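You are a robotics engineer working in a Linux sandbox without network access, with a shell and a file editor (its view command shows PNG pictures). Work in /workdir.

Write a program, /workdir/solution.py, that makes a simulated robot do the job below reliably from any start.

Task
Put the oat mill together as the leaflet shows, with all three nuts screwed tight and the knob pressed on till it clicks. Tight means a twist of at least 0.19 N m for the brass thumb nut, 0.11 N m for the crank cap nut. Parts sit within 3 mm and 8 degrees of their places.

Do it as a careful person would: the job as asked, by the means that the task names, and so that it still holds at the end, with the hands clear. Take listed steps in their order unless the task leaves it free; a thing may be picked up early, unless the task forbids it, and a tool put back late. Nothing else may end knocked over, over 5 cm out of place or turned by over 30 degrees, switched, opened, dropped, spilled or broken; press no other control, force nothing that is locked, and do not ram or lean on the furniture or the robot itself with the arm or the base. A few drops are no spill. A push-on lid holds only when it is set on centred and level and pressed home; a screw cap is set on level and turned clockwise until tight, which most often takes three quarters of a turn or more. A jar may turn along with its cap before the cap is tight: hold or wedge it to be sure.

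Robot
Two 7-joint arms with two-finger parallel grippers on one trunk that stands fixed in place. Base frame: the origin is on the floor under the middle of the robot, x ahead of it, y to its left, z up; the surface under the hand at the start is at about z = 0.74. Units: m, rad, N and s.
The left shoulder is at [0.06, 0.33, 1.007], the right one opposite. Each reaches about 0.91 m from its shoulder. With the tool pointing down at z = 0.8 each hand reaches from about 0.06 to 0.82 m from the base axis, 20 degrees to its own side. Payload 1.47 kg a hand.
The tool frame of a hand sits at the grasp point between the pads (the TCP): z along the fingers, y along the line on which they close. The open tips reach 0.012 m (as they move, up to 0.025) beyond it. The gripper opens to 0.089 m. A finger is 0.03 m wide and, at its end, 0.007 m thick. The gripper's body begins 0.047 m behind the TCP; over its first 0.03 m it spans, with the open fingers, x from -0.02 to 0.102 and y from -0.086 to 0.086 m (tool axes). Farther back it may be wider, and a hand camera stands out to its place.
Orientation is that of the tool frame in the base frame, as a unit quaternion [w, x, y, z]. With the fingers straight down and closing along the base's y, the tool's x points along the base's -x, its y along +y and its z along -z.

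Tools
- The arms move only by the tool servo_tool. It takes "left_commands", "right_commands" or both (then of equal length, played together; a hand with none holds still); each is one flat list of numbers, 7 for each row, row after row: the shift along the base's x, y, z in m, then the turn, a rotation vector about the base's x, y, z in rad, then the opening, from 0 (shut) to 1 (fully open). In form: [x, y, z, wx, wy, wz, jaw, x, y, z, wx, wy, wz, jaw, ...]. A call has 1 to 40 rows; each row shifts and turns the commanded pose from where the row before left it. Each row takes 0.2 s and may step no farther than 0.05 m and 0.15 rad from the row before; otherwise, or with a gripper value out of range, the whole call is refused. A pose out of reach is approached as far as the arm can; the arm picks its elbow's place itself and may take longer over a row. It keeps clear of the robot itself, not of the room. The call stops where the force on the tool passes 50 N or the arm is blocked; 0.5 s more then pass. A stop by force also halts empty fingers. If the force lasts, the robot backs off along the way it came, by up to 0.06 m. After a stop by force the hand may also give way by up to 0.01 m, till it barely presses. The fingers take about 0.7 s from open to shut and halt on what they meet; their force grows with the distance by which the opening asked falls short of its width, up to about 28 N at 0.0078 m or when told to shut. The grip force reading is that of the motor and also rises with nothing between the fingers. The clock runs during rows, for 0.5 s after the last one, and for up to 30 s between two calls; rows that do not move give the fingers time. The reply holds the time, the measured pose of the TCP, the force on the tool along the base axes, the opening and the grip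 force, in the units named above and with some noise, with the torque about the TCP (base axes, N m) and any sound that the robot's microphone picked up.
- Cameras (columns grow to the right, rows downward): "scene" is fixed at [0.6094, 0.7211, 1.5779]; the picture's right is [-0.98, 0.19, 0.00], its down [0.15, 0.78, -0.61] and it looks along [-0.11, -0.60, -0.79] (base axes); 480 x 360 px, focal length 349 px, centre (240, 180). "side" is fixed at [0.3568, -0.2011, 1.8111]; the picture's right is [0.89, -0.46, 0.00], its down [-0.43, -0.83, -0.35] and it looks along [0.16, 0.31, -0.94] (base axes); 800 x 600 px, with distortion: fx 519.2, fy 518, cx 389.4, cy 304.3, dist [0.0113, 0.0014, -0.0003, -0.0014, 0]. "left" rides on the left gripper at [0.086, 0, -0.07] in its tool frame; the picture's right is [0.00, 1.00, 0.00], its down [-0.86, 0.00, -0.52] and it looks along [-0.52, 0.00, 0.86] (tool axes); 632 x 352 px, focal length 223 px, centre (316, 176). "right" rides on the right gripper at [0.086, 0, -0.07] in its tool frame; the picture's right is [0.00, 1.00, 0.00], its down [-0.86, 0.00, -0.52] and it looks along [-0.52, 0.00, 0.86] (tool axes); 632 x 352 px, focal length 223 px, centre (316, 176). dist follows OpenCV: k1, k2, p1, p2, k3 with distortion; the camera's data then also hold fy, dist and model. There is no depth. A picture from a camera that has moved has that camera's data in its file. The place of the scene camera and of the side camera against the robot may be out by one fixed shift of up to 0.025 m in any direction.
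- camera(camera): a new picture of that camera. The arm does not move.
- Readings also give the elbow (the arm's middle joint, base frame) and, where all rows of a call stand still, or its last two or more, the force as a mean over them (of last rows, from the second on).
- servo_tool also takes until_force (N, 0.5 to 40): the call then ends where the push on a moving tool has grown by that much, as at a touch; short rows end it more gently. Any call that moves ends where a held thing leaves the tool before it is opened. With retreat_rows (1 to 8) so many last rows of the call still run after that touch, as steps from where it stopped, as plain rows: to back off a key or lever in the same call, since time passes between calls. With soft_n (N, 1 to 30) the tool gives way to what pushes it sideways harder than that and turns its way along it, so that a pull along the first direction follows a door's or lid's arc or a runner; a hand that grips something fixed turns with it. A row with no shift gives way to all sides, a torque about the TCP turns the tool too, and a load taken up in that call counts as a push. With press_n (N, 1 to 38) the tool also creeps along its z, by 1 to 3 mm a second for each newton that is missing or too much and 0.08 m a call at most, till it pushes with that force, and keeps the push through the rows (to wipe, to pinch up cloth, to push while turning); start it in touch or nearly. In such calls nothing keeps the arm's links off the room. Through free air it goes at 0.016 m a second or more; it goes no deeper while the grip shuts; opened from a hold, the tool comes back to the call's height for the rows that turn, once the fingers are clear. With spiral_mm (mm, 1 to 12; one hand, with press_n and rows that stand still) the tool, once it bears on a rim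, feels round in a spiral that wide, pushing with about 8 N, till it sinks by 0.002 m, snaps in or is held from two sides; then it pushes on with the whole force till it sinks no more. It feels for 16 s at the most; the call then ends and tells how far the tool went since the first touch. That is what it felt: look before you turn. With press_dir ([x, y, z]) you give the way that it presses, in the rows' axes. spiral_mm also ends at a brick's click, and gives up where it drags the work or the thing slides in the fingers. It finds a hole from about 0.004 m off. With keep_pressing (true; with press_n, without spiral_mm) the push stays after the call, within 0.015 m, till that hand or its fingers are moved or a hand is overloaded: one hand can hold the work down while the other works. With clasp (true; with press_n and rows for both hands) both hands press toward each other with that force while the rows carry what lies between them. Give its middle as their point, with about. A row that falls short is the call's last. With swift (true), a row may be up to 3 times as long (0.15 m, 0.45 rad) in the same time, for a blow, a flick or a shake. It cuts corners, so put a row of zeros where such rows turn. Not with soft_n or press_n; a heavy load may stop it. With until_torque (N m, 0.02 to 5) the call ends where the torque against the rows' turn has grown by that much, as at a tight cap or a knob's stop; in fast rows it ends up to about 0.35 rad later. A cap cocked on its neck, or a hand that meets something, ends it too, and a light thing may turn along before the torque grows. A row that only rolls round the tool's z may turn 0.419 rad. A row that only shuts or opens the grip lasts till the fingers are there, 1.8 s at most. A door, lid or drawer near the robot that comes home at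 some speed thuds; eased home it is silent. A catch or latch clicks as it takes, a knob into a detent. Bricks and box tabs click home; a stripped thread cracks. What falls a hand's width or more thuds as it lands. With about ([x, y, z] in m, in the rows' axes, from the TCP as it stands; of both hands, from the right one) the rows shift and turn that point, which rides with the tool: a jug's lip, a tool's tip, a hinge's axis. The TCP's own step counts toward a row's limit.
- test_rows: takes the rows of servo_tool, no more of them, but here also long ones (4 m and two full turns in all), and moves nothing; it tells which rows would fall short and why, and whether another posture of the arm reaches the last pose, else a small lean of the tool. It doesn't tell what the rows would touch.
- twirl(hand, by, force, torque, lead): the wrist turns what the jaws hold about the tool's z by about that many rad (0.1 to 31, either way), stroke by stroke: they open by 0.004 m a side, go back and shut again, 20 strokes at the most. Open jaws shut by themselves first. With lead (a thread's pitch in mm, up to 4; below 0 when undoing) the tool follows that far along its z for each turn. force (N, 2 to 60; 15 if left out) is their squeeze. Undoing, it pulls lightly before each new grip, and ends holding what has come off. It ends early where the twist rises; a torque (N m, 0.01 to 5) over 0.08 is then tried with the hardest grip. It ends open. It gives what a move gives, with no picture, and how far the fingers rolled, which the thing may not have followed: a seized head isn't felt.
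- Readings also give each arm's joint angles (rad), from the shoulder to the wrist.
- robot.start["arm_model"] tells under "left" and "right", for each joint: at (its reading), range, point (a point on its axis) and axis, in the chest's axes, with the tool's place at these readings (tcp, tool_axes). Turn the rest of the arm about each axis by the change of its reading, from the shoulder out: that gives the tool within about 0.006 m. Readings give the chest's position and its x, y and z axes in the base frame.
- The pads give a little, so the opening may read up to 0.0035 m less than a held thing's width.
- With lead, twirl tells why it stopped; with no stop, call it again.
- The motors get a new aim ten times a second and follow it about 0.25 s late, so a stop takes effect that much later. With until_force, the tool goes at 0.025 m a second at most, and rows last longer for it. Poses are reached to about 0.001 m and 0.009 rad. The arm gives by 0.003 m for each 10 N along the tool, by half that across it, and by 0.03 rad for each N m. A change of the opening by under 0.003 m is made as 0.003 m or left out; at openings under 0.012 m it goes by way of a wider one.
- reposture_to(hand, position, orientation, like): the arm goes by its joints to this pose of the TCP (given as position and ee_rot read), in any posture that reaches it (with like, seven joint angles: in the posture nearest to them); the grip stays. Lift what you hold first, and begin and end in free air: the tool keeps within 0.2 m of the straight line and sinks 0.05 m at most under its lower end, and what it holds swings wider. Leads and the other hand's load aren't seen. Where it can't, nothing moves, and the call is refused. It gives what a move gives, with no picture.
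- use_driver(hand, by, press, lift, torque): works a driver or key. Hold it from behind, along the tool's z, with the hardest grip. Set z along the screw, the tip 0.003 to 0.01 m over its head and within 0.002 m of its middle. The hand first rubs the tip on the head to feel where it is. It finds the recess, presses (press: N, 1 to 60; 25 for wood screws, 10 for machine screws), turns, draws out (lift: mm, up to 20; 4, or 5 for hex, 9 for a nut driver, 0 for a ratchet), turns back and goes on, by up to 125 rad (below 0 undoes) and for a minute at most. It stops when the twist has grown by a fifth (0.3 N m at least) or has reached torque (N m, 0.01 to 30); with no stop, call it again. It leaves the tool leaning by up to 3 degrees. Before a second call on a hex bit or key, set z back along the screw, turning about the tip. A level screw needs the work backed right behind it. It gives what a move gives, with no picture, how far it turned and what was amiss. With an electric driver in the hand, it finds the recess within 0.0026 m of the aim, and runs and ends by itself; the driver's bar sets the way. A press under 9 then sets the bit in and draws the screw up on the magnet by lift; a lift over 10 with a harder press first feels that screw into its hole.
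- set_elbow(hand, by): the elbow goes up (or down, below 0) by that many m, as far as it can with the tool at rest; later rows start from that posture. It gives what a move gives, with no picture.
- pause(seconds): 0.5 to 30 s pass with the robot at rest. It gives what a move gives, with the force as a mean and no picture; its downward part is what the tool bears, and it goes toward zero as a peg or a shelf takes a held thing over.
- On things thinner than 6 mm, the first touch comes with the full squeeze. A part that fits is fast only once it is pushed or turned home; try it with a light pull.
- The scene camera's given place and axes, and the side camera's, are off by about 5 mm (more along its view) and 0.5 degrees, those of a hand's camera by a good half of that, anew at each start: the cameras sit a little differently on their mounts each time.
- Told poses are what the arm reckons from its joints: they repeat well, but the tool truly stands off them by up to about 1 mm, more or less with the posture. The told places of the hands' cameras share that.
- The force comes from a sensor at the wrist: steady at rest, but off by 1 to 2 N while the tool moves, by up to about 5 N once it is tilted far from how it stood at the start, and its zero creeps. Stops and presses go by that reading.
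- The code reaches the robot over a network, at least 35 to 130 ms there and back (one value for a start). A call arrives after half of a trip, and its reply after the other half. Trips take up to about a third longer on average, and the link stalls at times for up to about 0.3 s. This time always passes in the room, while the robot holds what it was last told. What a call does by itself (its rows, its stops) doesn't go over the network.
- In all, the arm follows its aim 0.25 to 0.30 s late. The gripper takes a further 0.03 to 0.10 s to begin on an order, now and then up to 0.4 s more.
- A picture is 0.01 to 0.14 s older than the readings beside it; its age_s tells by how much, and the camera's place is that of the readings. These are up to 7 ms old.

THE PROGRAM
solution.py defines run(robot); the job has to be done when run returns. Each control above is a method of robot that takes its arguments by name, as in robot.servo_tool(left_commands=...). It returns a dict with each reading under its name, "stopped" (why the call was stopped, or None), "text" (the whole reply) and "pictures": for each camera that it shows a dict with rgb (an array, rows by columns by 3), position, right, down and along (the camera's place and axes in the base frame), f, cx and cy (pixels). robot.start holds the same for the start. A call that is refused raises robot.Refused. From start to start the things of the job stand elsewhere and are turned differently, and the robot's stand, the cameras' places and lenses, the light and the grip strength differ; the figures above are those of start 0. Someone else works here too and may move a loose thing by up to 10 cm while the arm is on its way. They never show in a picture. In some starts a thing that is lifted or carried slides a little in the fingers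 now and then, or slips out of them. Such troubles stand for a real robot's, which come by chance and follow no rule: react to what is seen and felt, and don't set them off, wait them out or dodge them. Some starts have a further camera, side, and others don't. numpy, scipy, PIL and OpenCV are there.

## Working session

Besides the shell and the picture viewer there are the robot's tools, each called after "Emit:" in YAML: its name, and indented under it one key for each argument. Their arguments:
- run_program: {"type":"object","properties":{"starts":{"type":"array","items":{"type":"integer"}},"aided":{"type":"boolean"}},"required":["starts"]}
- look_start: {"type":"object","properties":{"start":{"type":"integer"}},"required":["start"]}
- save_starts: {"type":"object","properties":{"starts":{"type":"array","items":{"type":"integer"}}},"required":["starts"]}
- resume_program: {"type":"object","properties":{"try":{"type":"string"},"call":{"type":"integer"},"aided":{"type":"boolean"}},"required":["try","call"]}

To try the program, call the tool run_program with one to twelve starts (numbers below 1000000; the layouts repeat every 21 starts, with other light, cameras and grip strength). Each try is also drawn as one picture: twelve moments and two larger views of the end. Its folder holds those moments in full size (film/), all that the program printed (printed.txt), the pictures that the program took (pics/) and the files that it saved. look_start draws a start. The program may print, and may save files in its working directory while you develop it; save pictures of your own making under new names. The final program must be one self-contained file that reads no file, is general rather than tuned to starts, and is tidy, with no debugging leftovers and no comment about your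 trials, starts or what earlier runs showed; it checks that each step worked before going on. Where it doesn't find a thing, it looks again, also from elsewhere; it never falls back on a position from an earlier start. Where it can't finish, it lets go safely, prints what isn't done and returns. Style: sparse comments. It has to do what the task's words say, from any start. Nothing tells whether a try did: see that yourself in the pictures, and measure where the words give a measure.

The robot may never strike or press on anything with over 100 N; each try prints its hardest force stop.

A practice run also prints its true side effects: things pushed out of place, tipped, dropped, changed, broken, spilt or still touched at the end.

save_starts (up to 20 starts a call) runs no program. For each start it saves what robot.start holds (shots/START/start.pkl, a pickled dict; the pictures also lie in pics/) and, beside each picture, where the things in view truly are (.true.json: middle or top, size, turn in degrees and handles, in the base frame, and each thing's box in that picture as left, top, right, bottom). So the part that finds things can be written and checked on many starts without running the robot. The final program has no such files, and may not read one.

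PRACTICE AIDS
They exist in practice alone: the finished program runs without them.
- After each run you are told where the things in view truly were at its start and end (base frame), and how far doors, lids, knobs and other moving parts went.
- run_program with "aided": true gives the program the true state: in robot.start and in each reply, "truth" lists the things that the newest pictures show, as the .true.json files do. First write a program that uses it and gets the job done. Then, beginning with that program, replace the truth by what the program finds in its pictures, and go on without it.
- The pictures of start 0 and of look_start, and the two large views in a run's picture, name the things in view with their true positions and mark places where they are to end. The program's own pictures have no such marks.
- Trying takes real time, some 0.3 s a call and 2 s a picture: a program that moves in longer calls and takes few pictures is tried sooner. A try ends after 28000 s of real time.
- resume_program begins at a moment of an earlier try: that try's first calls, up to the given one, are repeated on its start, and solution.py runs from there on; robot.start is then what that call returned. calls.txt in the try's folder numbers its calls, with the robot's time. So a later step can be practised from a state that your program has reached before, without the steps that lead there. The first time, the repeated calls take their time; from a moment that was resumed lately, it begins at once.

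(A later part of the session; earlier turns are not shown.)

```bash
cd /workdir && cat src/10_geometry.py src/15_hand.py src/20_shapes.py
```

```text
"""Assembles the oat mill: finds the parts with the hand cameras and fits them in the leaflet's order."""
import collections
import copy
import functools
import itertools

import cv2
import numpy as np
from scipy import ndimage
from scipy.optimize import least_squares
from scipy.spatial.transform import Rotation

MM = 1e-3
DEG = np.pi / 180
EX, EY, EZ = np.eye(3)
DOWN = np.diag([-1.0, 1.0, -1.0])
inv = np.linalg.inv


class Trouble(Exception):
    """A step did not work out; it may be tried again."""


# Geometry

def rot(vector):
    return Rotation.from_rotvec(np.array(vector, float)).as_matrix()


def rotvec(R):
    return Rotation.from_matrix(np.array(R[..., :3, :3])).as_rotvec()


def frame(p=(0, 0, 0), R=np.eye(3)):
    p, R = np.asarray(p, float), np.asarray(R)
    T = np.zeros(np.broadcast_shapes(p.shape[:-1], R.shape[:-2]) + (4, 4))
    T[..., :3, :3], T[..., :3, 3], T[..., 3, 3] = R[..., :3, :3], p, 1
    return T


def spin(angle):
    return frame(R=rot(np.multiply.outer(angle, EZ)))


def apply(T, points):
    return np.asarray(points) @ T[:3, :3].T + T[:3, 3]


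def apply_all(Ts, points):
    return points @ Ts[:, :3, :3].transpose(0, 2, 1) + Ts[:, None, :3, 3]


def shifted(T, by):
    return frame(T[..., :3, 3] + by, T)


def turned(T, vector, about):
    R = rot(vector)
    return frame(about - R @ about, R) @ T


def norm(v):
    return np.linalg.norm(v, axis=-1)


def unit(v):
    return v / np.maximum(norm(v), 1e-12)[..., None]


def dot(a, b):
    return (a * b).sum(-1)


def wrap(angle, period=2 * np.pi):
    return (angle + period / 2) % period - period / 2


def heading(angle):
    return np.stack([np.cos(angle), np.sin(angle), np.zeros_like(angle)], -1)


def bearing(v):
    return np.arctan2(v[..., 1], v[..., 0])


def swing(a, b):
    """Rotation vector of the shortest turn from direction a to direction b."""
    axis = np.cross(a, b)
    return unit(axis) * np.arctan2(norm(axis), dot(a, b))[..., None]


def lean(T):
    return np.arccos(np.clip(T[..., 2, 2], -1, 1))


def line(A, B, step):
    """Poses along the straight way from A to B, without A."""
    shift, turn = (B - A)[:3, 3], rotvec(B @ inv(A))
    count = int(np.ceil(max(norm(shift) / step, norm(turn) / min(0.12, 15 * step), 1)))
    share = np.arange(1, count + 1)[:, None] / count
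    return frame(A[:3, 3] + share * shift, rot(share * turn) @ A[:3, :3])


# The hand, in its tool frame

FULL_OPENING = 0.0887
FINGERTIPS = (0, 1, 4, 5)


def fingertip(width):
    """How far the tips reach beyond the tool's origin; they swing on links as they shut."""
    return np.sqrt(0.055 ** 2 - (0.0355 - (FULL_OPENING - width) / 2) ** 2) - 0.030


def hand_boxes(width):
    h, t = width / 2 / MM, fingertip(width) / MM
    finger = np.array([[[-15.5, h, t - 10], [15.5, h + 7, t]],
                       [[-15.5, h, t - 40], [15.5, h + 12, t - 10]],
                       [[-14, h, t - 70], [14, h + 26, t - 40]],
                       [[-8, h, -90], [8, min(h + 53, 87), t - 52]]])
    body = [[[-22, -54, -60], [22, 54, -47]], [[-26, -54, -77], [26, 54, -60]], [[-32, -54, -100], [32, 54, -77]],
            [[-40, -54, -190], [40, 54, -100]], [[-60, -17, -130], [80, 17, -80]], [[70, -17, -104], [114, 17, -65]],
            [[-55, -55, -290], [55, 55, -190]]]
    return np.concatenate([finger, np.sort(finger * [1, -1, 1], axis=1), body]) * MM


def swept_boxes(shut, opened):
    a, b = hand_boxes(shut), hand_boxes(opened)
    return np.stack([np.minimum(a, b)[:, 0], np.maximum(a, b)[:, 1]], 1)


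def box_corners(boxes):
    return np.array([corner for box in boxes for corner in itertools.product(*box.T)])


def box_gaps(Ts, boxes, points, enough):
    """For each pose of the boxes, their least distance from the points; that of the fingertips counts double."""
    gaps = np.full(len(Ts), float(enough))
    low, high = boxes[:, 0].min(0) - enough, boxes[:, 1].max(0) + enough
    for first in range(0, len(Ts), 72):
        batch = Ts[first:first + 72]
        corners = apply_all(batch, box_corners(boxes))
        near = points[((points > corners.min((0, 1)) - enough) & (points < corners.max((0, 1)) + enough)).all(1)]
        back = np.float32(inv(batch))
        local = back[:, :3, :3] @ np.float32(near.T) + back[:, :3, 3:]
        owner, index = np.nonzero(((local > np.float32(low)[:, None]) & (local < np.float32(high)[:, None])).all(1))
        local = np.ascontiguousarray(local[owner, :, index].T)
        for k, (a, b) in enumerate(np.float32(boxes[..., None])):
            distance = (abs(local - (a + b) / 2) - (b - a) / 2).max(0) * (2 if k in FINGERTIPS else 1)
            close = distance < enough
            np.minimum.at(gaps, first + owner[close], np.float64(distance[close]))
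    return gaps


# Shapes; their measures are given in millimetres

class Outline:
    """A closed polygon, listed counter-clockwise."""

    def __init__(self, corners):
        self.corners = np.array(corners, float)
        self.sides = np.roll(self.corners, -1, 0) - self.corners
        self.sharp = dot(unit(self.sides), unit(np.roll(self.sides, 1, 0))) < np.cos(32 * DEG)
        self.origin = self.corners.min(0) - 1
        cells = np.int32(np.round((self.corners - self.origin) * 10))
        self.raster = cv2.fillPoly(np.zeros(cells.max(0) + 10, np.uint8), [cells[:, ::-1].copy()], 1) > 0

    def holds(self, a, b):
        return self.raster[tuple(np.clip(np.int32((v - o) * 10 + 0.5), 0, n - 1)
                                 for v, o, n in zip((a, b), self.origin, self.raster.shape))]

    def walk(self, step):
        lengths = norm(self.sides)
        at = spread(0, lengths.sum(), step)
        side = np.searchsorted(np.cumsum(lengths), at)
        share = 1 - (np.cumsum(lengths)[side] - at) / lengths[side]
        return self.corners[side] + share[:, None] * self.sides[side], unit(self.sides[side])


def spread(low, high, step):
    count = max(1, round((high - low) / step))
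    return low + (np.arange(count) + 0.5) * (high - low) / count


class Lathe:
    """A solid of revolution about a vertical axis through (x, 0)."""

    def __init__(self, profile, x=0.0, cut=False):
        self.profile, self.x, self.cut = Outline(profile), x, cut
        self.high = self.profile.corners[:, 1].max()

    def holds(self, x, y, z):
        return self.profile.holds(np.hypot(x - self.x, y), z)

    def creases(self, step):
        for r, z in self.profile.corners[self.profile.sharp & (self.profile.corners[:, 0] > 0)]:
            angle = spread(0, 2 * np.pi, min(step / r, 0.6))
            yield np.c_[r * heading(angle) + [self.x, 0, z], heading(angle + np.pi / 2)]

    def flanks(self, step):
        at, along = self.profile.walk(step)
        outward = (along[:, 1] > 0.2) & (not self.cut)
        return np.c_[np.full(len(at), self.x) * MM, at * MM, along][outward]


class Prism:
    def __init__(self, outline, low, high, cut=False):
        self.outline, self.low, self.high, self.cut = Outline(outline), low, high, cut

    def holds(self, x, y, z):
        return self.outline.holds(x, y) & (z >= self.low - 0.01) & (z <= self.high + 0.01)

    def creases(self, step):
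        at, along = self.outline.walk(step)
        for z in (self.low, self.high):
            yield np.c_[at, np.full(len(at), z), along, np.zeros(len(at))]
        for x, y in self.outline.corners[self.outline.sharp]:
            yield np.array([[x, y, z, 0, 0, 1] for z in spread(self.low, self.high, step)])

    def flanks(self, step):
        return np.zeros((0, 5))


def tube(inner, outer, low, high, **options):
    return Lathe([(inner, low), (outer, low), (outer, high), (inner, high)], **options)


def block(x0, x1, half, low, high, **options):
    return Prism([(x0, -half), (x1, -half), (x1, half), (x0, half)], low, high, **options)


def rounded(x0, x1, half, radius, low, high):
    y = half - radius
    centres = [(x1 - radius, y), (x0 + radius, y), (x0 + radius, -y), (x1 - radius, -y)]
    arcs = [centre + radius * heading((k + np.linspace(0, 1, 7)) * np.pi / 2)[:, :2] for k, centre in enumerate(centres)]
    return Prism(np.concatenate(arcs), low, high)


def hexagon(across_flats, low, high, **options):
    return Prism(across_flats / 3 ** 0.5 * heading(np.arange(30, 360, 60) * DEG)[:, :2], low, high, **options)


class Shape:
    """A part: its edges to match against pictures and its bulk for hiding and clearance."""

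    def __init__(self, name, pieces, colour, grip=None, period=0, step=1.2):
        self.name, self.pieces, self.colour, self.grip = name, pieces, colour, grip
        self.period, self.step = period * DEG, step * MM
        creases = np.concatenate([edge for piece in pieces for edge in piece.creases(step)])
        around = np.array([self.holds(*(creases[:, :3] + d).T) for d in itertools.product((-0.3, 0.3), repeat=3)])
        creases = creases[around.any(0) & ~around.all(0)]
        self.creases, self.tangents = creases[:, :3] * MM, creases[:, 3:]
        self.flanks = np.concatenate([piece.flanks(step) for piece in pieces])
        self.box = np.array([self.creases.min(0), self.creases.max(0)])
        self.box[1, 2] = max(piece.high for piece in pieces) * MM
        self.centre, self.height = self.box.mean(0), self.box[1, 2]
        self.radius = norm(self.creases - self.centre).max()
        self.cell = self.step / 3
        self.origin = self.box[0] - 2 * self.cell
        axes = [np.arange(low, high + 3 * self.cell, self.cell) for low, high in zip(self.origin, self.box[1])]
        solid = self.holds(*[axis / MM for axis in np.ix_(*axes)])
        self.core = ndimage.minimum_filter(solid, 2, origin=-1)
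        skin = np.argwhere(solid & ~ndimage.binary_erosion(solid)) * self.cell + self.origin
        self.skin = np.r_[thin_out(self.creases, 2 * MM), thin_out(skin, 4 * MM)]
        self.bulk = thin_out(np.argwhere(ndimage.binary_erosion(solid)) * self.cell + self.origin, self.radius / 4)

    def holds(self, x, y, z):
        inside = False
        for piece in self.pieces:
            inside = inside & ~piece.holds(x, y, z) if piece.cut else inside | piece.holds(x, y, z)
        return inside

    def hides(self, points, eye):
        rays = unit(eye - points)
        near, far = ray_spans(points, rays, self.box[None])
        near, far = np.maximum(near[:, 0], 1.5 * self.cell), far[:, 0]
        hidden = (far > near) & (self.colour != "glass")
        if hidden.any():
            depth = near[hidden, None] + np.arange(0, (far - near).max(), 2 * self.cell)
            cells = np.int32((points[hidden, None] + depth[..., None] * rays[hidden, None] - self.origin) / self.cell)
            index = np.ravel_multi_index(cells.transpose(2, 0, 1), self.core.shape, mode="clip")
            hidden[hidden] = self.core.ravel()[index].any(1)
        return hidden

    def edges(self, eye):
        """Points and tangents of the creases and outlines that are seen from eye."""
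        x, r, z, dr, dz = self.flanks.T
        cosine = (r + dr / dz * (eye[2] - z)) / np.hypot(eye[0] - x, eye[1])
        x, r, z, dr, dz, cosine = np.tile(np.c_[self.flanks, cosine][abs(cosine) < 1], (2, 1)).T
        out = heading(np.arctan2(eye[1], eye[0] - x) + np.arccos(cosine) * np.repeat([1, -1], len(x) // 2))
        points = np.r_[self.creases, r[:, None] * out + np.c_[x, 0 * x, z]]
        tangents = np.r_[self.tangents, dr[:, None] * out + dz[:, None] * EZ]
        seen = ~self.hides(points + np.r_[0 * self.creases, out * self.cell], eye)
        return points[seen], tangents[seen]


def thin_out(points, cell):
    points = points[np.random.default_rng(0).permutation(len(points))]
    keys = np.floor(points / cell) @ [1, 1e4, 1e8]
    return points[np.unique(keys, return_index=True)[1]]


def ray_spans(starts, rays, boxes):
    """Where each ray enters and leaves each box."""
    scale = 1 / np.where(rays == 0, 1e-12, rays)[:, None]
    a, b = (boxes[:, 0] - starts[:, None]) * scale, (boxes[:, 1] - starts[:, None]) * scale
    return np.minimum(a, b).max(2), np.maximum(a, b).min(2)


class Grip:
    """Where the pads may bear on a part: all round it, or on flats that face the given bearings."""

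    def __init__(self, width, low, high, flats=(), offsets=(0,)):
        self.width, self.low, self.high, self.flat, self.offsets = width * MM, low, high, bool(flats), offsets
        self.yaws = (np.array(flats or range(0, 360, 10)) - 90) * DEG


ROD_X, PIN_X = 66, 75
SIDES = (90, 270)
ROD_HOLES = [tube(0, 3.6, 0, 12, x=x, cut=True) for x in (-ROD_X, ROD_X)]
RODS = [Lathe([(0, 19), (3, 19), (2.8, 168), (0, 168)], x=x) for x in (-ROD_X, ROD_X)]

BASE = Shape("base", [rounded(-95, 95, 50, 12, 0, 19), tube(28.5, 32, 19, 22), *RODS], "red", period=180, step=3)
CUP = Shape("flour cup", [Lathe([(0, 0), (27, 0), (27, 37), (24.5, 37), (24.5, 2), (0, 2)])],
            "metal", Grip(54, 8, 37), step=2)
SIEVE = Shape("flour sieve", [Lathe([(0, 0), (23.5, 0), (23.5, 5), (27, 5), (27, 18), (24.4, 18), (20, 6), (20, 1), (0, 1)])],
              "metal", Grip(54, 5, 18), step=2)
POST = Shape("spacer post", [tube(3.6, 9, 0, 56)], "dark", Grip(18, 10, 56))
DECK = Shape("burr deck", [tube(23, 27, 12, 20), block(-28, 28, 4.2, 12, 20, cut=True), block(-82, 82, 28, 0, 12),
                           tube(0, 17.5, 0, 12, cut=True), block(-1.5, 1.5, 18, 8, 12), tube(0, 7, 0, 12),
                           tube(0, 3.3, 0, 12, cut=True), *ROD_HOLES],
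             "wood", Grip(56, 0, 12, SIDES, (0, -14, 14, -28, 28)), 180, 2)
AXLE = Shape("axle", [tube(0, 3, 0, 12), tube(0, 7, 12, 15), hexagon(8, 15, 101.5), tube(0, 2.6, 101.5, 113)],
             "metal", Grip(8, 60, 101, range(0, 360, 60)), 60, 1.5)
CONE = Shape("cone burr", [Lathe([(0, 0), (14, 0), (14, 3), (9.3, 16), (8.8, 17), (8.8, 28), (0, 28)]),
                           hexagon(8.6, 0, 28, cut=True)], "pale", Grip(17.6, 17, 28), 60, 1)
RING = Shape("ring burr", [block(-27, 27, 3, 0, 6), Lathe([(0, 0), (22, 0), (22, 21), (21, 22), (0, 22)]),
                           tube(0, 14.7, 0, 22, cut=True)], "dark", Grip(44, 6, 21), 180)
HOPPER = Shape("hopper", [tube(22.6, 26.4, 0, 15.6), Lathe([(22.6, 16.2), (26.4, 16.2), (28.5, 42), (25.8, 42)])],
               "glass", Grip(57, 28, 42), step=2)
BRIDGE = Shape("bridge", [block(-82, 82, 12, 0, 12), tube(0, 8.5, 0, 12), tube(0, 5.2, 0, 12, cut=True), *ROD_HOLES],
               "wood", Grip(24, 0, 12, SIDES, (0, -14, 14, -28, 28, -42, 42)), 180, 2)
NUT = Shape("thumb nut", [Lathe([(3, 0), (7.5, 0), (7.5, 6), (12.7, 6), (12.9, 11), (12.6, 16), (3, 16)])],
            "brass", Grip(26, 6, 15.5))
CRANK = Shape("crank", [tube(0, 9, 0, 24), rounded(3, 81, 6, 5.9, 20, 24), tube(0, 2.5, 24, 40, x=PIN_X),
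                        hexagon(8.6, 0, 24, cut=True)], "metal", Grip(18, 0, 24, SIDES), 360)
CAP = Shape("cap nut", [Lathe([(3, 0), (12, 0), (12, 12), (10.8, 14.2), (8.5, 16.2), (4.5, 17.6), (0, 18), (0, 12), (3, 12)])],
            "dark", Grip(24, 0, 12))
KNOB = Shape("knob", [Lathe([(2.7, 0), (10.5, 0), (10.5, 18), (13, 26.5), (13, 29.5), (7, 34), (0, 34), (0, 16), (2.7, 16)])],
             "brown", Grip(26, 22, 32))
```

```bash
cd /workdir && cat src/30_view.py src/40_kin.py src/41_arm.py
```

```text
# Pictures

class Camera:
    """A hand camera: where it is said to sit on the tool, and how it truly sits against that."""

    def __init__(self):
        self.mounts = []
        self.error = np.eye(4)

    @property
    def mount(self):
        T = np.mean(self.mounts[:40], axis=0)
        return frame(T[:3, 3], rot(rotvec(T)))


def told_pose(picture):
    R = np.c_[picture["right"], picture["down"], picture["along"]]
    return frame(picture["position"], rot(rotvec(R)))


def pixels(picture, pose, points):
    local = (points - pose[:3, 3]) @ pose[:3, :3]
    return local[..., :2] * (picture["f"] / np.maximum(local[..., 2:], 1e-3)) + [picture["cx"] - 0.5, picture["cy"] - 0.5]


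def sample(image, at, method=cv2.INTER_LINEAR):
    if at.ndim == 2:
        return sample(image, at[None], method)[0] if len(at) else np.zeros((0,) + image.shape[2:])
    return cv2.remap(image, np.float32(at), None, method)


class View:
    def __init__(self, picture, camera, width, load=()):
        self.picture, self.camera, self.width, self.load = picture, camera, width, load
        self.rgb = np.ascontiguousarray(picture["rgb"], np.uint8)
        self.told = told_pose(picture)
        self.tool = self.told @ inv(camera.mount)
        self.hand = hand_boxes(width)[:9] + np.array([[-1, 0, -1], [1, 0, 1]]) * MM

    @property
    def pose(self):
        return self.told @ self.camera.error

    @property
    def eye(self):
        return self.pose[:3, 3]

    def smooth(self):
        return cv2.GaussianBlur(np.float32(self.rgb), (0, 0), 0.7)

    def grain(self):
        """Edge direction at each pixel as a doubled angle, near unit length where the edge is clear."""
        gx, gy = (cv2.Scharr(self.smooth, -1, *d, scale=1 / 32) for d in ((1, 0), (0, 1)))
        xx, yy, xy = dot(gx, gx), dot(gy, gy), dot(gx, gy)
        energy = 0.5 * (xx + yy) + 0.5 * cv2.dilate(xx + yy, np.ones((3, 3))) + 20
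        return np.dstack([xx - yy, 2 * xy]) / energy[..., None]

    def soft_grain(self):
        return cv2.GaussianBlur(self.grain, (0, 0), 1.2)

    def from_tool(self):
        view = copy.copy(self)
        view.told, view.tool, view.load = self.camera.mount, np.eye(4), ()
        return view

    def pixels(self, points):
        return pixels(self.picture, self.pose, points)

    def shows(self, points):
        at = self.pixels(points)
        inside = ((at > 3) & (at < np.array(self.rgb.shape[1::-1]) - 4)).all(1)
        to_tool = inv(self.tool)
        local = apply(to_tool, points)
        near, far = ray_spans(local, unit(apply(to_tool, self.eye) - local), self.hand)
        return inside & ~(far > np.maximum(near, 0)).any(1)

    def edges(self, shape, T, others=()):
        """The shape's edges in this picture: points, pixels, normals, and pixel shift per point shift."""
        pose = self.pose
        points, tangents = shape.edges(apply(inv(T), pose[:3, 3]))
        points, tangents = apply(T, points), tangents @ T[:3, :3].T
        seen = self.shows(points)
        for other in (*others, *self.load):
            back = inv(other.pose)
            seen &= ~other.shape.hides(apply(back, points), apply(back, pose[:3, 3]))
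        across = np.cross(unit(points - pose[:3, 3]), tangents)
        seen &= norm(across) > 0.25
        points, across = points[seen], across[seen]
        normals = across @ pose[:3, :2]
        depth = (points - pose[:3, 3]) @ pose[:3, 2]
        return points, self.pixels(points), unit(normals), across * (self.picture["f"] / depth / norm(normals))[:, None]

    def offsets(self, at, normals, reach):
        """How far along each normal the likeliest edge in the picture lies, and how clear it is."""
        steps = np.arange(-np.ceil(reach) - 1.5, np.ceil(reach) + 1.6, 0.5)
        line = at[:, None] + steps[:, None] * normals[:, None]
        colours = sample(self.smooth, line, cv2.INTER_CUBIC)
        slope = norm(colours[:, 2:] - colours[:, :-2])
        before, here, after = slope[:, :-2], slope[:, 1:-1], slope[:, 2:]
        clear = dot(sample(self.grain, line[:, 2:-2]), doubled(normals)[:, None]).clip(0) * (here >= before) * (here > after)
        best = np.argmax(clear * here ** 0.3 * np.exp(-(steps[2:-2] / reach) ** 2), axis=1)
        pick = np.arange(len(at)), best
        fine = 0.25 * (after - before)[pick] / np.maximum((2 * here - before - after)[pick], 1e-6)
        return steps[2:-2][best] + fine.clip(-0.25, 0.25), clear[pick] ** 2


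def doubled(normals):
    x, y = normals.T
    return np.c_[x * x - y * y, 2 * x * y]


class Thing:
    def __init__(self, shape, pose):
        self.shape, self.pose = shape, pose

    @property
    def centre(self):
        return apply(self.pose, self.shape.centre)

    @property
    def skin(self):
        return apply(self.pose, self.shape.skin)


def agreement(shape, T, views, others=()):
    """Share of the shape's edges that the pictures bear out."""
    found = []
    for view in views:
        _, at, normals, _ = view.edges(shape, T, others)
        found.append(dot(sample(view.grain, at), doubled(normals)))
    found = np.concatenate(found)
    return found.sum() / (len(found) + 10)


def leeway(shift, turn, axes=np.eye(3)):
    """Stiffness of a pose that is known within shift (mm) and turn (degrees) along the given axes."""
    R = np.kron(np.eye(2), axes[:3, :3])
    return R @ np.diag(np.r_[np.ones(3) * shift * MM, np.ones(3) * turn * DEG] ** -2) @ R.T


def refine(shape, T, views, stiffness=leeway(10, 20), reaches=(4, 3, 2, 1.5, 1, 1), others=(), anchor=None, pivot=None):
    """Slides the pose until the shape's edges lie on those of the pictures."""
    anchor = T if anchor is None else anchor
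    pivot = shape.centre if pivot is None else pivot
    for reach in reaches:
        centre = apply(T, pivot)
        rows = [np.zeros((0, 8))]
        for view in views:
            points, at, normals, gain = view.edges(shape, T, others)
            if len(points):
                rows.append(np.column_stack([gain, np.cross(points - centre, gain), *view.offsets(at, normals, reach)]))
        rows = np.concatenate(rows)
        J, offsets, clear = rows[:, :6], rows[:, 6], rows[:, 7]
        strayed = np.r_[centre - apply(anchor, pivot), rotvec(T @ inv(anchor))]
        step, scale = np.zeros(6), reach
        for _ in range(4):
            weighted = J.T * (clear / reach / (1 + ((offsets - J @ step) / scale) ** 2) ** 2)
            step = np.linalg.solve(weighted @ J + stiffness, weighted @ offsets - stiffness @ strayed)
            scale = max(0.7 * scale, 0.6)
        T = shifted(turned(T, step[3:], centre), step[:3])
    return T


# Arms

class Kinematics:
    """Closed-form postures of one arm with its elbow up, worked out from the robot's own arm model."""

    def __init__(self, model, chest):
        T, points, axes = np.eye(4), [], []
        for point, axis, angle in zip(model["point"], model["axis"], model["at"]):
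            points.append(apply(T, point))
            axes.append(T[:3, :3] @ axis)
            T = T @ turned(np.eye(4), -angle * unit(np.array(axis)), np.array(point))
        self.signs = np.sign(np.sum(axes, axis=1))
        self.limits = np.array(model["range"])
        self.shoulder = points[0] + chest
        self.upper, self.fore = points[3] - points[0], points[4] - points[3]
        self.hand = apply(T, model["tcp"]) - points[4]
        self.mount = np.round(T[:3, :3] @ np.array(model["tool_axes"]).T)

    def solve(self, T, swivel=0.0):
        """Joint angles for the tool poses T, and the reach that is left over."""
        R, z = T[:, :3, :3], T[:, :3, 2]
        heel = T[:, :3, 3] - self.hand[2] * z - self.shoulder
        a, b = norm(self.upper), norm(self.fore)
        straight = np.arccos(self.upper @ self.fore / (a * b))
        along = unit(heel * [1, 1, 0]) - 0.5 * EZ
        for _ in range(5):
            wrist = heel + self.hand[0] * unit(along - dot(along, z)[:, None] * z)
            span, out = norm(wrist), unit(wrist)
            elbow = straight + np.arccos(np.clip((span ** 2 - a * a - b * b) / (2 * a * b), -1, 1))
            bend = rot(elbow[:, None] * EY)
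            local = unit(self.upper + bend @ self.fore)
            side = unit(np.cross(EZ, out))
            side = side * np.cos(swivel) + np.cross(out, side) * np.sin(swivel)
            shoulder = (np.stack([out, side, np.cross(out, side)], 2)
                        @ np.stack([local, EY + 0 * local, np.cross(local, EY)], 1))
            along = (shoulder @ bend)[:, :, 2]
        first = self.euler(shoulder)
        flip = abs(first[:, 2]) > np.pi / 2
        first[flip] = wrap(first[flip] * [1, -1, 1] + [np.pi, 0, np.pi])
        last = self.euler((shoulder @ bend).transpose(0, 2, 1) @ R @ self.mount.T)
        return np.c_[first, elbow, last] * self.signs, a + b - span

    def tool(self, joints):
        R = list(itertools.accumulate((rot(q[:, None] * axis) for q, axis in zip((joints * self.signs).T, [EZ, EY] * 4)), np.matmul))
        return frame(self.shoulder + R[2] @ self.upper + R[3] @ self.fore + R[5] @ self.hand, R[6] @ self.mount)

    @staticmethod
    def euler(R):
        return np.c_[bearing(R[:, :, 2]), lean(R), np.arctan2(R[:, 2, 1], -R[:, 2, 0])]


SWIVEL = -0.25


def upright_tool(p, yaw):
    """Tool pointing down, with its camera standing out toward the bearing yaw."""
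    return frame(p, spin(yaw + np.pi)[..., :3, :3] @ DOWN)


class Arm:
    def __init__(self, robot, side):
        self.robot, self.side = robot, side
        self.sign = 1 if side == "left" else -1
        self.kinematics = Kinematics(robot.start["arm_model"][side], np.array(robot.start["chest position"]))
        self.shoulder = self.kinematics.shoulder
        self.parking = upright_tool(self.shoulder + [0.3, 0.04, 0.08], 0)
        self.camera = Camera()
        self.jaw = FULL_OPENING
        self.held = None
        self.read(robot.start)
        self.aim = self.pose

    def read(self, reply):
        def value(name):
            return reply[f"{self.side}_{name}"]

        self.reply = reply
        self.pose = frame(value("position"), Rotation.from_quat(np.roll(value("ee_rot"), -1)).as_matrix())
        self.joints = np.array(value("joint angles"))
        self.force = np.array(reply.get(f"{self.side}_mean force", value("contact_force")))
        self.torque = np.array(value("torque"))
        self.width = value("width")
        return reply

    @property
    def load(self):
        return Thing(self.held.shape, self.pose @ self.held.pose)

    def boxes(self):
        boxes = hand_boxes(self.width)
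        return np.r_[boxes, [[self.held.skin.min(0), self.held.skin.max(0)]]] if self.held else boxes

    def posture(self, T):
        return self.kinematics.solve(T[None], SWIVEL)[0][0]

    def strain(self, Ts):
        """How awkward each tool pose is for the arm; infinite where it is out of reach."""
        q, spare = self.kinematics.solve(Ts, SWIVEL)
        low, high = self.kinematics.limits.T
        room = np.min(np.c_[q - low, high - q, q[:, 5], 2.25 - abs(q[:, 4])], axis=1)
        cost = (1 - spare / 0.02).clip(0) + (1 - room / 0.6).clip(0) + (np.pi - lean(Ts)) ** 2
        return np.where((spare > 2 * MM) & (room > 0.2), cost, np.inf)

    def reaches(self, Ts):
        return np.isfinite(self.strain(Ts))

    def drawn_in(self, T):
        """T, or the nearest pose within reach on the way from it to the shoulder."""
        inward = unit((self.shoulder - T[:3, 3]) * [1, 1, 0])
        Ts = shifted(T, np.arange(0, 0.2, 0.01)[:, None] * inward)
        return Ts[np.argmax(self.reaches(Ts))]

    def sweep(self, A, B):
        """The tool's poses while the joints go evenly from A to B."""
        a, b = self.posture(A), self.posture(B)
        return self.kinematics.tool(np.linspace(a, b, 3 + int(norm((A - B)[:3, 3]) / 0.02 + abs(a - b).max() / 0.12)))

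    def follow(self, poses, **options):
        """Moves through the poses and returns why the arm stopped short, if it did."""
        poses = np.concatenate([self.aim[None], poses])
        steps = np.c_[np.diff(poses[:, :3, 3], axis=0), rotvec(poses[1:] @ inv(poses[:-1]))]
        rows = np.c_[steps, np.full(len(steps), self.jaw / FULL_OPENING)]
        for first in range(0, len(rows), 40):
            commands = {f"{self.side}_commands": rows[first:first + 40].ravel().tolist()}
            stopped = self.read(self.robot.servo_tool(**commands, **options))["stopped"]
            if stopped:
                break
        if stopped and "row's line" in stopped:
            way = unit((poses[-1] - poses[0])[:3, 3])
            self.aim = shifted(self.aim, way * dot(way, (self.pose - self.aim)[:3, 3]))
        elif "press_n" in options and "spiral_mm" not in options and not stopped:
            self.aim = shifted(poses[-1], (self.pose - poses[-1])[2, 3] * EZ)
        else:
            self.aim = self.pose if stopped or "spiral_mm" in options else poses[-1]
        return stopped

    def move(self, T, step=0.025, rest=1, **options):
        return self.follow([*line(self.aim, T, step), *[T] * rest], **options)

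    def rest(self, rows=3, **options):
        return self.follow([self.aim] * rows, **options)

    def open(self, width):
        self.jaw = min(width, FULL_OPENING)
        self.rest()

    def reposture(self, T):
        quaternion = np.roll(Rotation.from_matrix(T[:3, :3]).as_quat(), 1)
        stopped = self.read(self.robot.reposture_to(hand=self.side, position=T[:3, 3].tolist(), orientation=quaternion.tolist(),
                                                    like=self.posture(T).tolist()))["stopped"]
        self.aim = self.pose if stopped else T
        return stopped

    def look(self):
        picture = self.robot.camera(camera=self.side)["pictures"][self.side]
        self.camera.mounts.append(inv(self.pose) @ told_pose(picture))
        return View(picture, self.camera, self.width, [self.load] if self.held else ())
```

```bash
cd /workdir && cat src/50_bench.py src/70_plan.py src/80_job.py
```

```text
# The bench and what stands on it

class Bench:
    def __init__(self):
        self.table = None
        self.board = None
        self.base = None
        self.loose, self.fitted = [], []
        self.scenery = np.zeros((0, 3))

    def ground(self, points, rim=0.0):
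        local = abs((points - self.board.pose[:3, 3]) @ self.board.pose[:3, :2])
        return self.table + self.board.shape.height * (local < self.board.shape.box[1, :2] + rim).all(-1)

    def things(self, without=None):
        return [thing for thing in (self.base, *self.fitted, *self.loose) if thing is not without]

    def around(self, thing, distance=0.06):
        return [other for other in self.things(thing)
                if norm(other.centre - thing.centre) < distance + other.shape.radius + thing.shape.radius]

    def obstacles(self, without=None):
        return np.concatenate([self.scenery] + [thing.skin for thing in self.things(without)])

    def gaps(self, Ts, boxes, points, enough):
        """Clearance of the boxes at each pose; the ground is known well and needs half as much."""
        corners = apply_all(Ts, box_corners(boxes))
        gaps = np.minimum(2 * (corners[..., 2] - self.ground(corners, MM)).min(1), enough)
        above = gaps > 0
        gaps[above] = np.minimum(gaps[above], box_gaps(Ts[above], boxes, points, enough))
        return gaps


# Choosing grasps

PITCHES = np.r_[-35:40:5, 40:100:10] * DEG
ROOMY, TIGHT = 7 * MM, 1.5 * MM
SPREADS = (16 * MM, 7 * MM)
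RELEASE = 9 * MM

Plan = collections.namedtuple("Plan", "cost arm grasp spread")


def purchase(shape, grasp):
    """Length in millimetres over which the pads bear on the shape."""
    grip = shape.grip
    tip = fingertip(grip.width)
    middle = apply(grasp, tip * EZ)[0]
    best = 0
    for x in middle + np.arange(-12, 13, 4) * MM if len(grip.offsets) > 1 else [0]:
        on_pad = apply(inv(grasp), x * EX + spread(grip.low, grip.high, 0.5)[:, None] * EZ * MM)
        inset = np.minimum(15 * MM - abs(on_pad[:, 0]), 19 * MM - abs(tip - 19 * MM - on_pad[:, 2]))
        best = max(best, 0.5 * (inset / (4 * MM)).clip(0, 1).sum())
    return best


@functools.lru_cache(None)
def grasps(shape):
    """Tool poses in the shape's frame with their costs, the best first."""
    grip, found = shape.grip, []
    tip = fingertip(grip.width)
    heights = np.arange(max(grip.low - 5, grip.high - 25), grip.high + 6, 1.5)
    for pitch, x, aside, z in itertools.product(PITCHES, grip.offsets, (0, -4, 4, -8, 8), heights):
        if aside and len(grip.offsets) > 1:
            continue
        grasp = frame(np.array([x + aside, 0, z]) * MM, DOWN @ rot(pitch * EY)) @ frame(-tip * EZ)
        hold = purchase(shape, grasp)
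        if hold > 3:
            weakness = 6 / min(hold, 16) + 5 / (1 + min(purchase(shape, shifted(grasp, 6 * MM * EZ)), 16))
            found.append((weakness + abs(x) / 50 + abs(aside) / 25 + 0.3 * abs(pitch) + 0.2 * (pitch < 0), grasp))
    return sorted(found, key=lambda entry: entry[0])


def is_axial(grasp):
    return lean(grasp) > 175 * DEG and norm(grasp[:2, 3]) < 2.5 * MM


def turns(step):
    return np.arange(0, 360, step) * DEG


class Site:
    """Where a hand takes or leaves a part: prices tool poses by reach and by room."""

    def __init__(self, bench, pose, rise, without=None):
        self.bench, self.pose, self.rise = bench, pose, rise
        points = bench.obstacles(without)
        self.points = points[norm(points - pose[:3, 3]) < 0.4]

    def costs(self, arms, Ts, boxes):
        costs = np.array([np.maximum(arm.strain(Ts), arm.strain(shifted(Ts, self.rise * EZ))) for arm in arms])
        possible = np.isfinite(costs).any(0)
        gaps = self.bench.gaps(Ts[possible], boxes, self.points, ROOMY)
        costs[:, possible] += np.where(gaps > TIGHT, 4 * (1 - gaps / ROOMY) ** 3, np.inf)
        return costs


def plan_grasp(arms, shape, source, target, accept=lambda arm, grasp: True):
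    """The best grasp that suits both sites, or None."""
    width, yaws = shape.grip.width, shape.grip.yaws
    fits = abs(wrap(yaws[:, None] - yaws, shape.period or DEG)) < DEG
    best = Plan(np.inf, None, None, None)
    for cost, grasp in grasps(shape):
        if cost > best.cost:
            break
        spun = spin(yaws) @ grasp
        tilts = sum(np.pi - lean(site.pose @ spun).max() for site in (source, target))
        if cost + tilts ** 2 / 2 > best.cost:
            continue
        leaving = target.costs(arms, target.pose @ spun, swept_boxes(width, width + RELEASE))
        costs = cost + np.where(fits, leaving[:, None], np.inf).min(2)
        keep = costs.min(0) < best.cost
        keep[keep] = box_gaps(spun[keep], hand_boxes(width + 3 * MM), shape.skin, MM) > 0
        spun, costs = spun[keep], costs[:, keep]
        for narrow, opening in enumerate(SPREADS if keep.any() else ()):
            total = costs + 0.5 * narrow + source.costs(arms, source.pose @ spun, swept_boxes(width, width + opening))
            for a, k in np.argwhere(total < best.cost):
                if total[a, k] < best.cost and accept(arms[a], spun[k]):
                    best = Plan(total[a, k], arms[a], spun[k], opening)
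    return best if best.arm else None


# The job

Step = collections.namedtuple("Step", "shape x seat lips torque", defaults=(None,))
Step.__doc__ = "A part's place in the mill (mm), and the heights at which it meets other parts on its way down."

ROD_TOP, AXLE_TOP, HEX_TOP = (BASE, 168), (AXLE, 189), (AXLE, 178)
LEAFLET = [Step(CUP, 0, 20, [(BASE, 23)]),
           Step(SIEVE, 0, 51, [(CUP, 57)]),
           Step(POST, -ROD_X, 20, [ROD_TOP]),
           Step(POST, ROD_X, 20, [ROD_TOP]),
           Step(DECK, 0, 76, [ROD_TOP]),
           Step(AXLE, 0, 76, [(DECK, 88)]),
           Step(CONE, 0, 91, [AXLE_TOP, HEX_TOP]),
           Step(RING, 0, 88, [AXLE_TOP, (DECK, 96)]),
           Step(HOPPER, 0, 96, [AXLE_TOP, (RING, 110)]),
           Step(POST, -ROD_X, 88, [ROD_TOP]),
           Step(POST, ROD_X, 88, [ROD_TOP]),
           Step(BRIDGE, 0, 144, [AXLE_TOP, HEX_TOP, ROD_TOP]),
           Step(NUT, -ROD_X, 156, [ROD_TOP], 0.19),
           Step(NUT, ROD_X, 156, [ROD_TOP], 0.19),
           Step(CRANK, 0, 156, [AXLE_TOP, HEX_TOP]),
           Step(CAP, 0, 180, [AXLE_TOP], 0.11),
           Step(KNOB, PIN_X, 180, [(CRANK, 196)])]


class Job:
    def __init__(self, robot):
        self.robot = robot
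        self.arms = [Arm(robot, side) for side in ("left", "right")]
        self.bench = Bench()

    # Moving about

    def route(self, arm, goal):
        """Two poses over the arm's start and its goal, with a clear way through them."""
        boxes, points = arm.boxes(), self.bench.obstacles()

        def clear(path, margin):
            return self.bench.gaps(path, boxes, points, margin + MM).min() >= margin

        ends = np.array([arm.pose, goal])
        margins = self.bench.gaps(ends, boxes, points, 8 * MM) - 2 * MM
        for margin in (25 * MM, 10 * MM):
            for height in np.arange(ends[:, 2, 3].min(), self.bench.table + 0.42, 0.025):
                over = [arm.drawn_in(shifted(T, max(height - T[2, 3], 0) * EZ)) for T in ends]
                if (arm.reaches(np.array(over)).all() and clear(arm.sweep(*over), margin)
                        and all(clear(line(end, T, 0.01), least) for end, T, least in zip(ends, over, margins))):
                    return over
        raise Trouble("no clear way")

    def with_room(self, arm, T):
        """T, raised and drawn in as far as it takes for the hand to stand free."""
        Ts = np.array([arm.drawn_in(shifted(T, rise * EZ)) for rise in np.arange(0, 0.25, 0.015)])
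        free = arm.reaches(Ts) & (self.bench.gaps(Ts, arm.boxes(), self.bench.obstacles(), 0.01) > 8 * MM)
        if not free.any():
            raise Trouble("no room for the hand")
        return Ts[np.argmax(free)]

    def travel(self, arm, goal):
        for other in self.arms:
            if other is not arm and goal is not arm.parking and not is_near(other.pose, other.parking, 0.02):
                self.travel(other, other.parking)
        first, second = self.route(arm, goal)
        for go, T in ((arm.move, first), (arm.reposture, second), (arm.move, goal)):
            if not is_near(arm.pose, T, MM) and go(T):
                raise Trouble("the arm was stopped on its way")

    # Picking

    def pick(self, thing, plan):
        arm, shape = plan.arm, thing.shape
        width = shape.grip.width
        arm.open(width + plan.spread)
        self.travel(arm, arm.drawn_in(thing.pose @ plan.grasp @ frame(-0.06 * EZ)))
        views = [arm.look()]
        thing.pose = refine(shape, thing.pose, views, leeway((5, 5, 0.1), (0.1, 0.1, 3)), others=self.bench.around(thing))
        arm.move(thing.pose @ plan.grasp @ frame(-0.035 * EZ), rest=0)
        if arm.move(thing.pose @ plan.grasp, step=4 * MM, until_force=6):
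            raise Trouble("the fingers met something")
        views.append(arm.look())
        thing.pose = refine(shape, thing.pose, views, leeway((2, 2, 0.3), (0.1, 0.1, 3)), others=self.bench.around(thing))
        arm.open(0)
        if abs(arm.width + MM - width) > 3.5 * MM:
            raise Trouble("missed the " + shape.name)
        self.bench.loose.remove(thing)
        arm.held = Thing(shape, squared(shape, inv(arm.pose) @ thing.pose))
        arm.move(shifted(arm.aim, 0.03 * EZ), step=6 * MM)
        self.check_load(arm, [arm.look()])

    def check_load(self, arm, views):
        held = arm.held
        twist = 0.1 if held.shape.grip.flat else 2
        views, down = [view.from_tool() for view in views], unit(-arm.pose[2, :3] * [1, 0, 1])
        slides = np.arange(0, 16) * MM
        slide = max(slides, key=lambda by: agreement(held.shape, shifted(held.pose, by * down), views) - 0.04 * (by > 0))
        stiffness = leeway((0.3, 0.5, 1.5 if slide else 0.2), (0.1, 0.2, twist), upright_axes(held.pose))
        held.pose = refine(held.shape, shifted(held.pose, slide * down), views, stiffness, (2, 1.5, 1, 1))

    # Fitting

    def mate(self, shape):
        return next(thing for thing in (self.bench.base, *self.bench.fitted) if thing.shape is shape)

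    def place_at(self, step, lip, height):
        """Pose of the part at this height in the mill when it is in line with the lip."""
        base, mate = self.bench.base.pose, self.mate(lip[0]).pose
        spot = apply(mate, [step.x * MM, 0, base[2, 3] + lip[1] * MM - mate[2, 3]])
        yaw = bearing(base[:3, 0]) + wrap(bearing(mate[:3, 0]) - bearing(base[:3, 0]), lip[0].period or 1e-6)
        return frame(np.r_[spot[:2], base[2, 3] + height * MM], spin(yaw))

    def site(self, step, without=None):
        return Site(self.bench, self.place_at(step, step.lips[-1], step.seat), (step.lips[0][1] + 10 - step.seat) * MM, without)

    def best_turn(self, arm, site):
        options = spin(turns(arm.held.shape.period / DEG or 5))
        width = arm.held.shape.grip.width
        costs = site.costs([arm], site.pose @ options @ inv(arm.held.pose), swept_boxes(width, width + RELEASE))[0]
        if not np.isfinite(costs).any():
            raise Trouble("the part cannot be set down as it is held")
        return options[np.argmin(costs)]

    def insert(self, arm, step):
        turn = self.best_turn(arm, self.site(step))

        def tool(lip, height):
            return self.place_at(step, lip, height) @ turn @ inv(arm.held.pose)

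        over = tool(step.lips[0], step.lips[0][1] + 12)
        views = []
        for side in (-1, 1):
            self.travel(arm, self.with_room(arm, shifted(over, 0.05 * side * over[:3, 1])))
            views.append(arm.look())
        self.travel(arm, over)
        for lip, below in zip(step.lips, [lip[1] + 3 for lip in step.lips[1:]] + [step.seat + 1]):
            views.append(arm.look())
            self.check_load(arm, views[-2:])
            mate = self.mate(lip[0])
            mate.pose = refine(mate.shape, mate.pose, views, leeway((2, 2, 0.3), (2, 2, 0.3) if lip[0] is AXLE else (0.1, 0.1, 1)),
                               others=self.bench.around(mate))
            arm.move(tool(lip, self.height(arm)), step=4 * MM, rest=0)
            self.lower(arm, lip[1] + 4, 5)
            if step.torque or step.shape is KNOB:
                self.lower(arm, step.seat, 1)
                return
            self.sink(arm, max(lip[1] - 15, below), 1.2, 12 if lip is HEX_TOP and step.shape is not BRIDGE else 0.7)
        self.lower(arm, step.seat + 8, 5)
        self.lower(arm, step.seat - 2, 1.2)
        arm.look()

    def sink(self, arm, height, pace, twist):
        for radius in (0.8, 1.3, 2):
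            if self.lower(arm, height, pace) < height + 1:
                return
            share = np.linspace(0, 1, 19)[1:]
            size = np.minimum(1, 5 * np.minimum(share, 1 - share))
            centre = arm.load.centre
            arm.follow([shifted(turned(arm.aim, twist * DEG * np.sin(3 * np.pi * s) * EZ, centre), r * heading(5 * np.pi * s))
                        for s, r in zip(share, size * radius * MM)], press_n=3, press_dir=[0, 0, -1])

    def height(self, arm):
        return (arm.load.pose[2, 3] - self.bench.base.pose[2, 3]) / MM

    def lower(self, arm, height, pace):
        if self.height(arm) > height + 0.5:
            arm.move(shifted(arm.aim, (height - self.height(arm)) * MM * EZ), step=pace * MM, rest=2, until_force=4)
        return self.height(arm)

    def let_go(self, arm, things):
        thing = arm.load
        arm.held = None
        arm.open(thing.shape.grip.width + RELEASE)
        things.append(thing)
        arm.move(shifted(arm.aim, 0.03 * EZ), step=8 * MM)
        return thing


def is_near(A, B, distance):
    return norm((A - B)[:3, 3]) + 0.05 * norm(rotvec(A @ inv(B))) < distance


def upright_axes(pose):
    """Axes in the tool frame: across the held part, along the closing line, and along the part."""
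    z = pose[:3, 2]
    x = unit(np.cross(EY, z))
    return np.c_[x, np.cross(z, x), z]


def squared(shape, pose):
    """The part's pose in the tool frame once the pads have centred and straightened it."""
    grip = shape.grip
    pivot = apply(pose, min(grip.high * MM, apply(inv(pose), 0.017 * EZ)[2]) * EZ)
    if len(grip.offsets) > 1:
        pivot = pivot - pose[:3, 0] * (pose[:3, 0] @ (pivot - 0.017 * EZ))
    closing = bearing(pose[1, :3])
    if grip.flat:
        closing -= min(wrap(closing - np.pi / 2 - grip.yaws), key=abs)
    return shifted(turned(pose, swing(pose[:3, :3] @ heading(closing), EY), pivot), -pivot[1] * EY)
```

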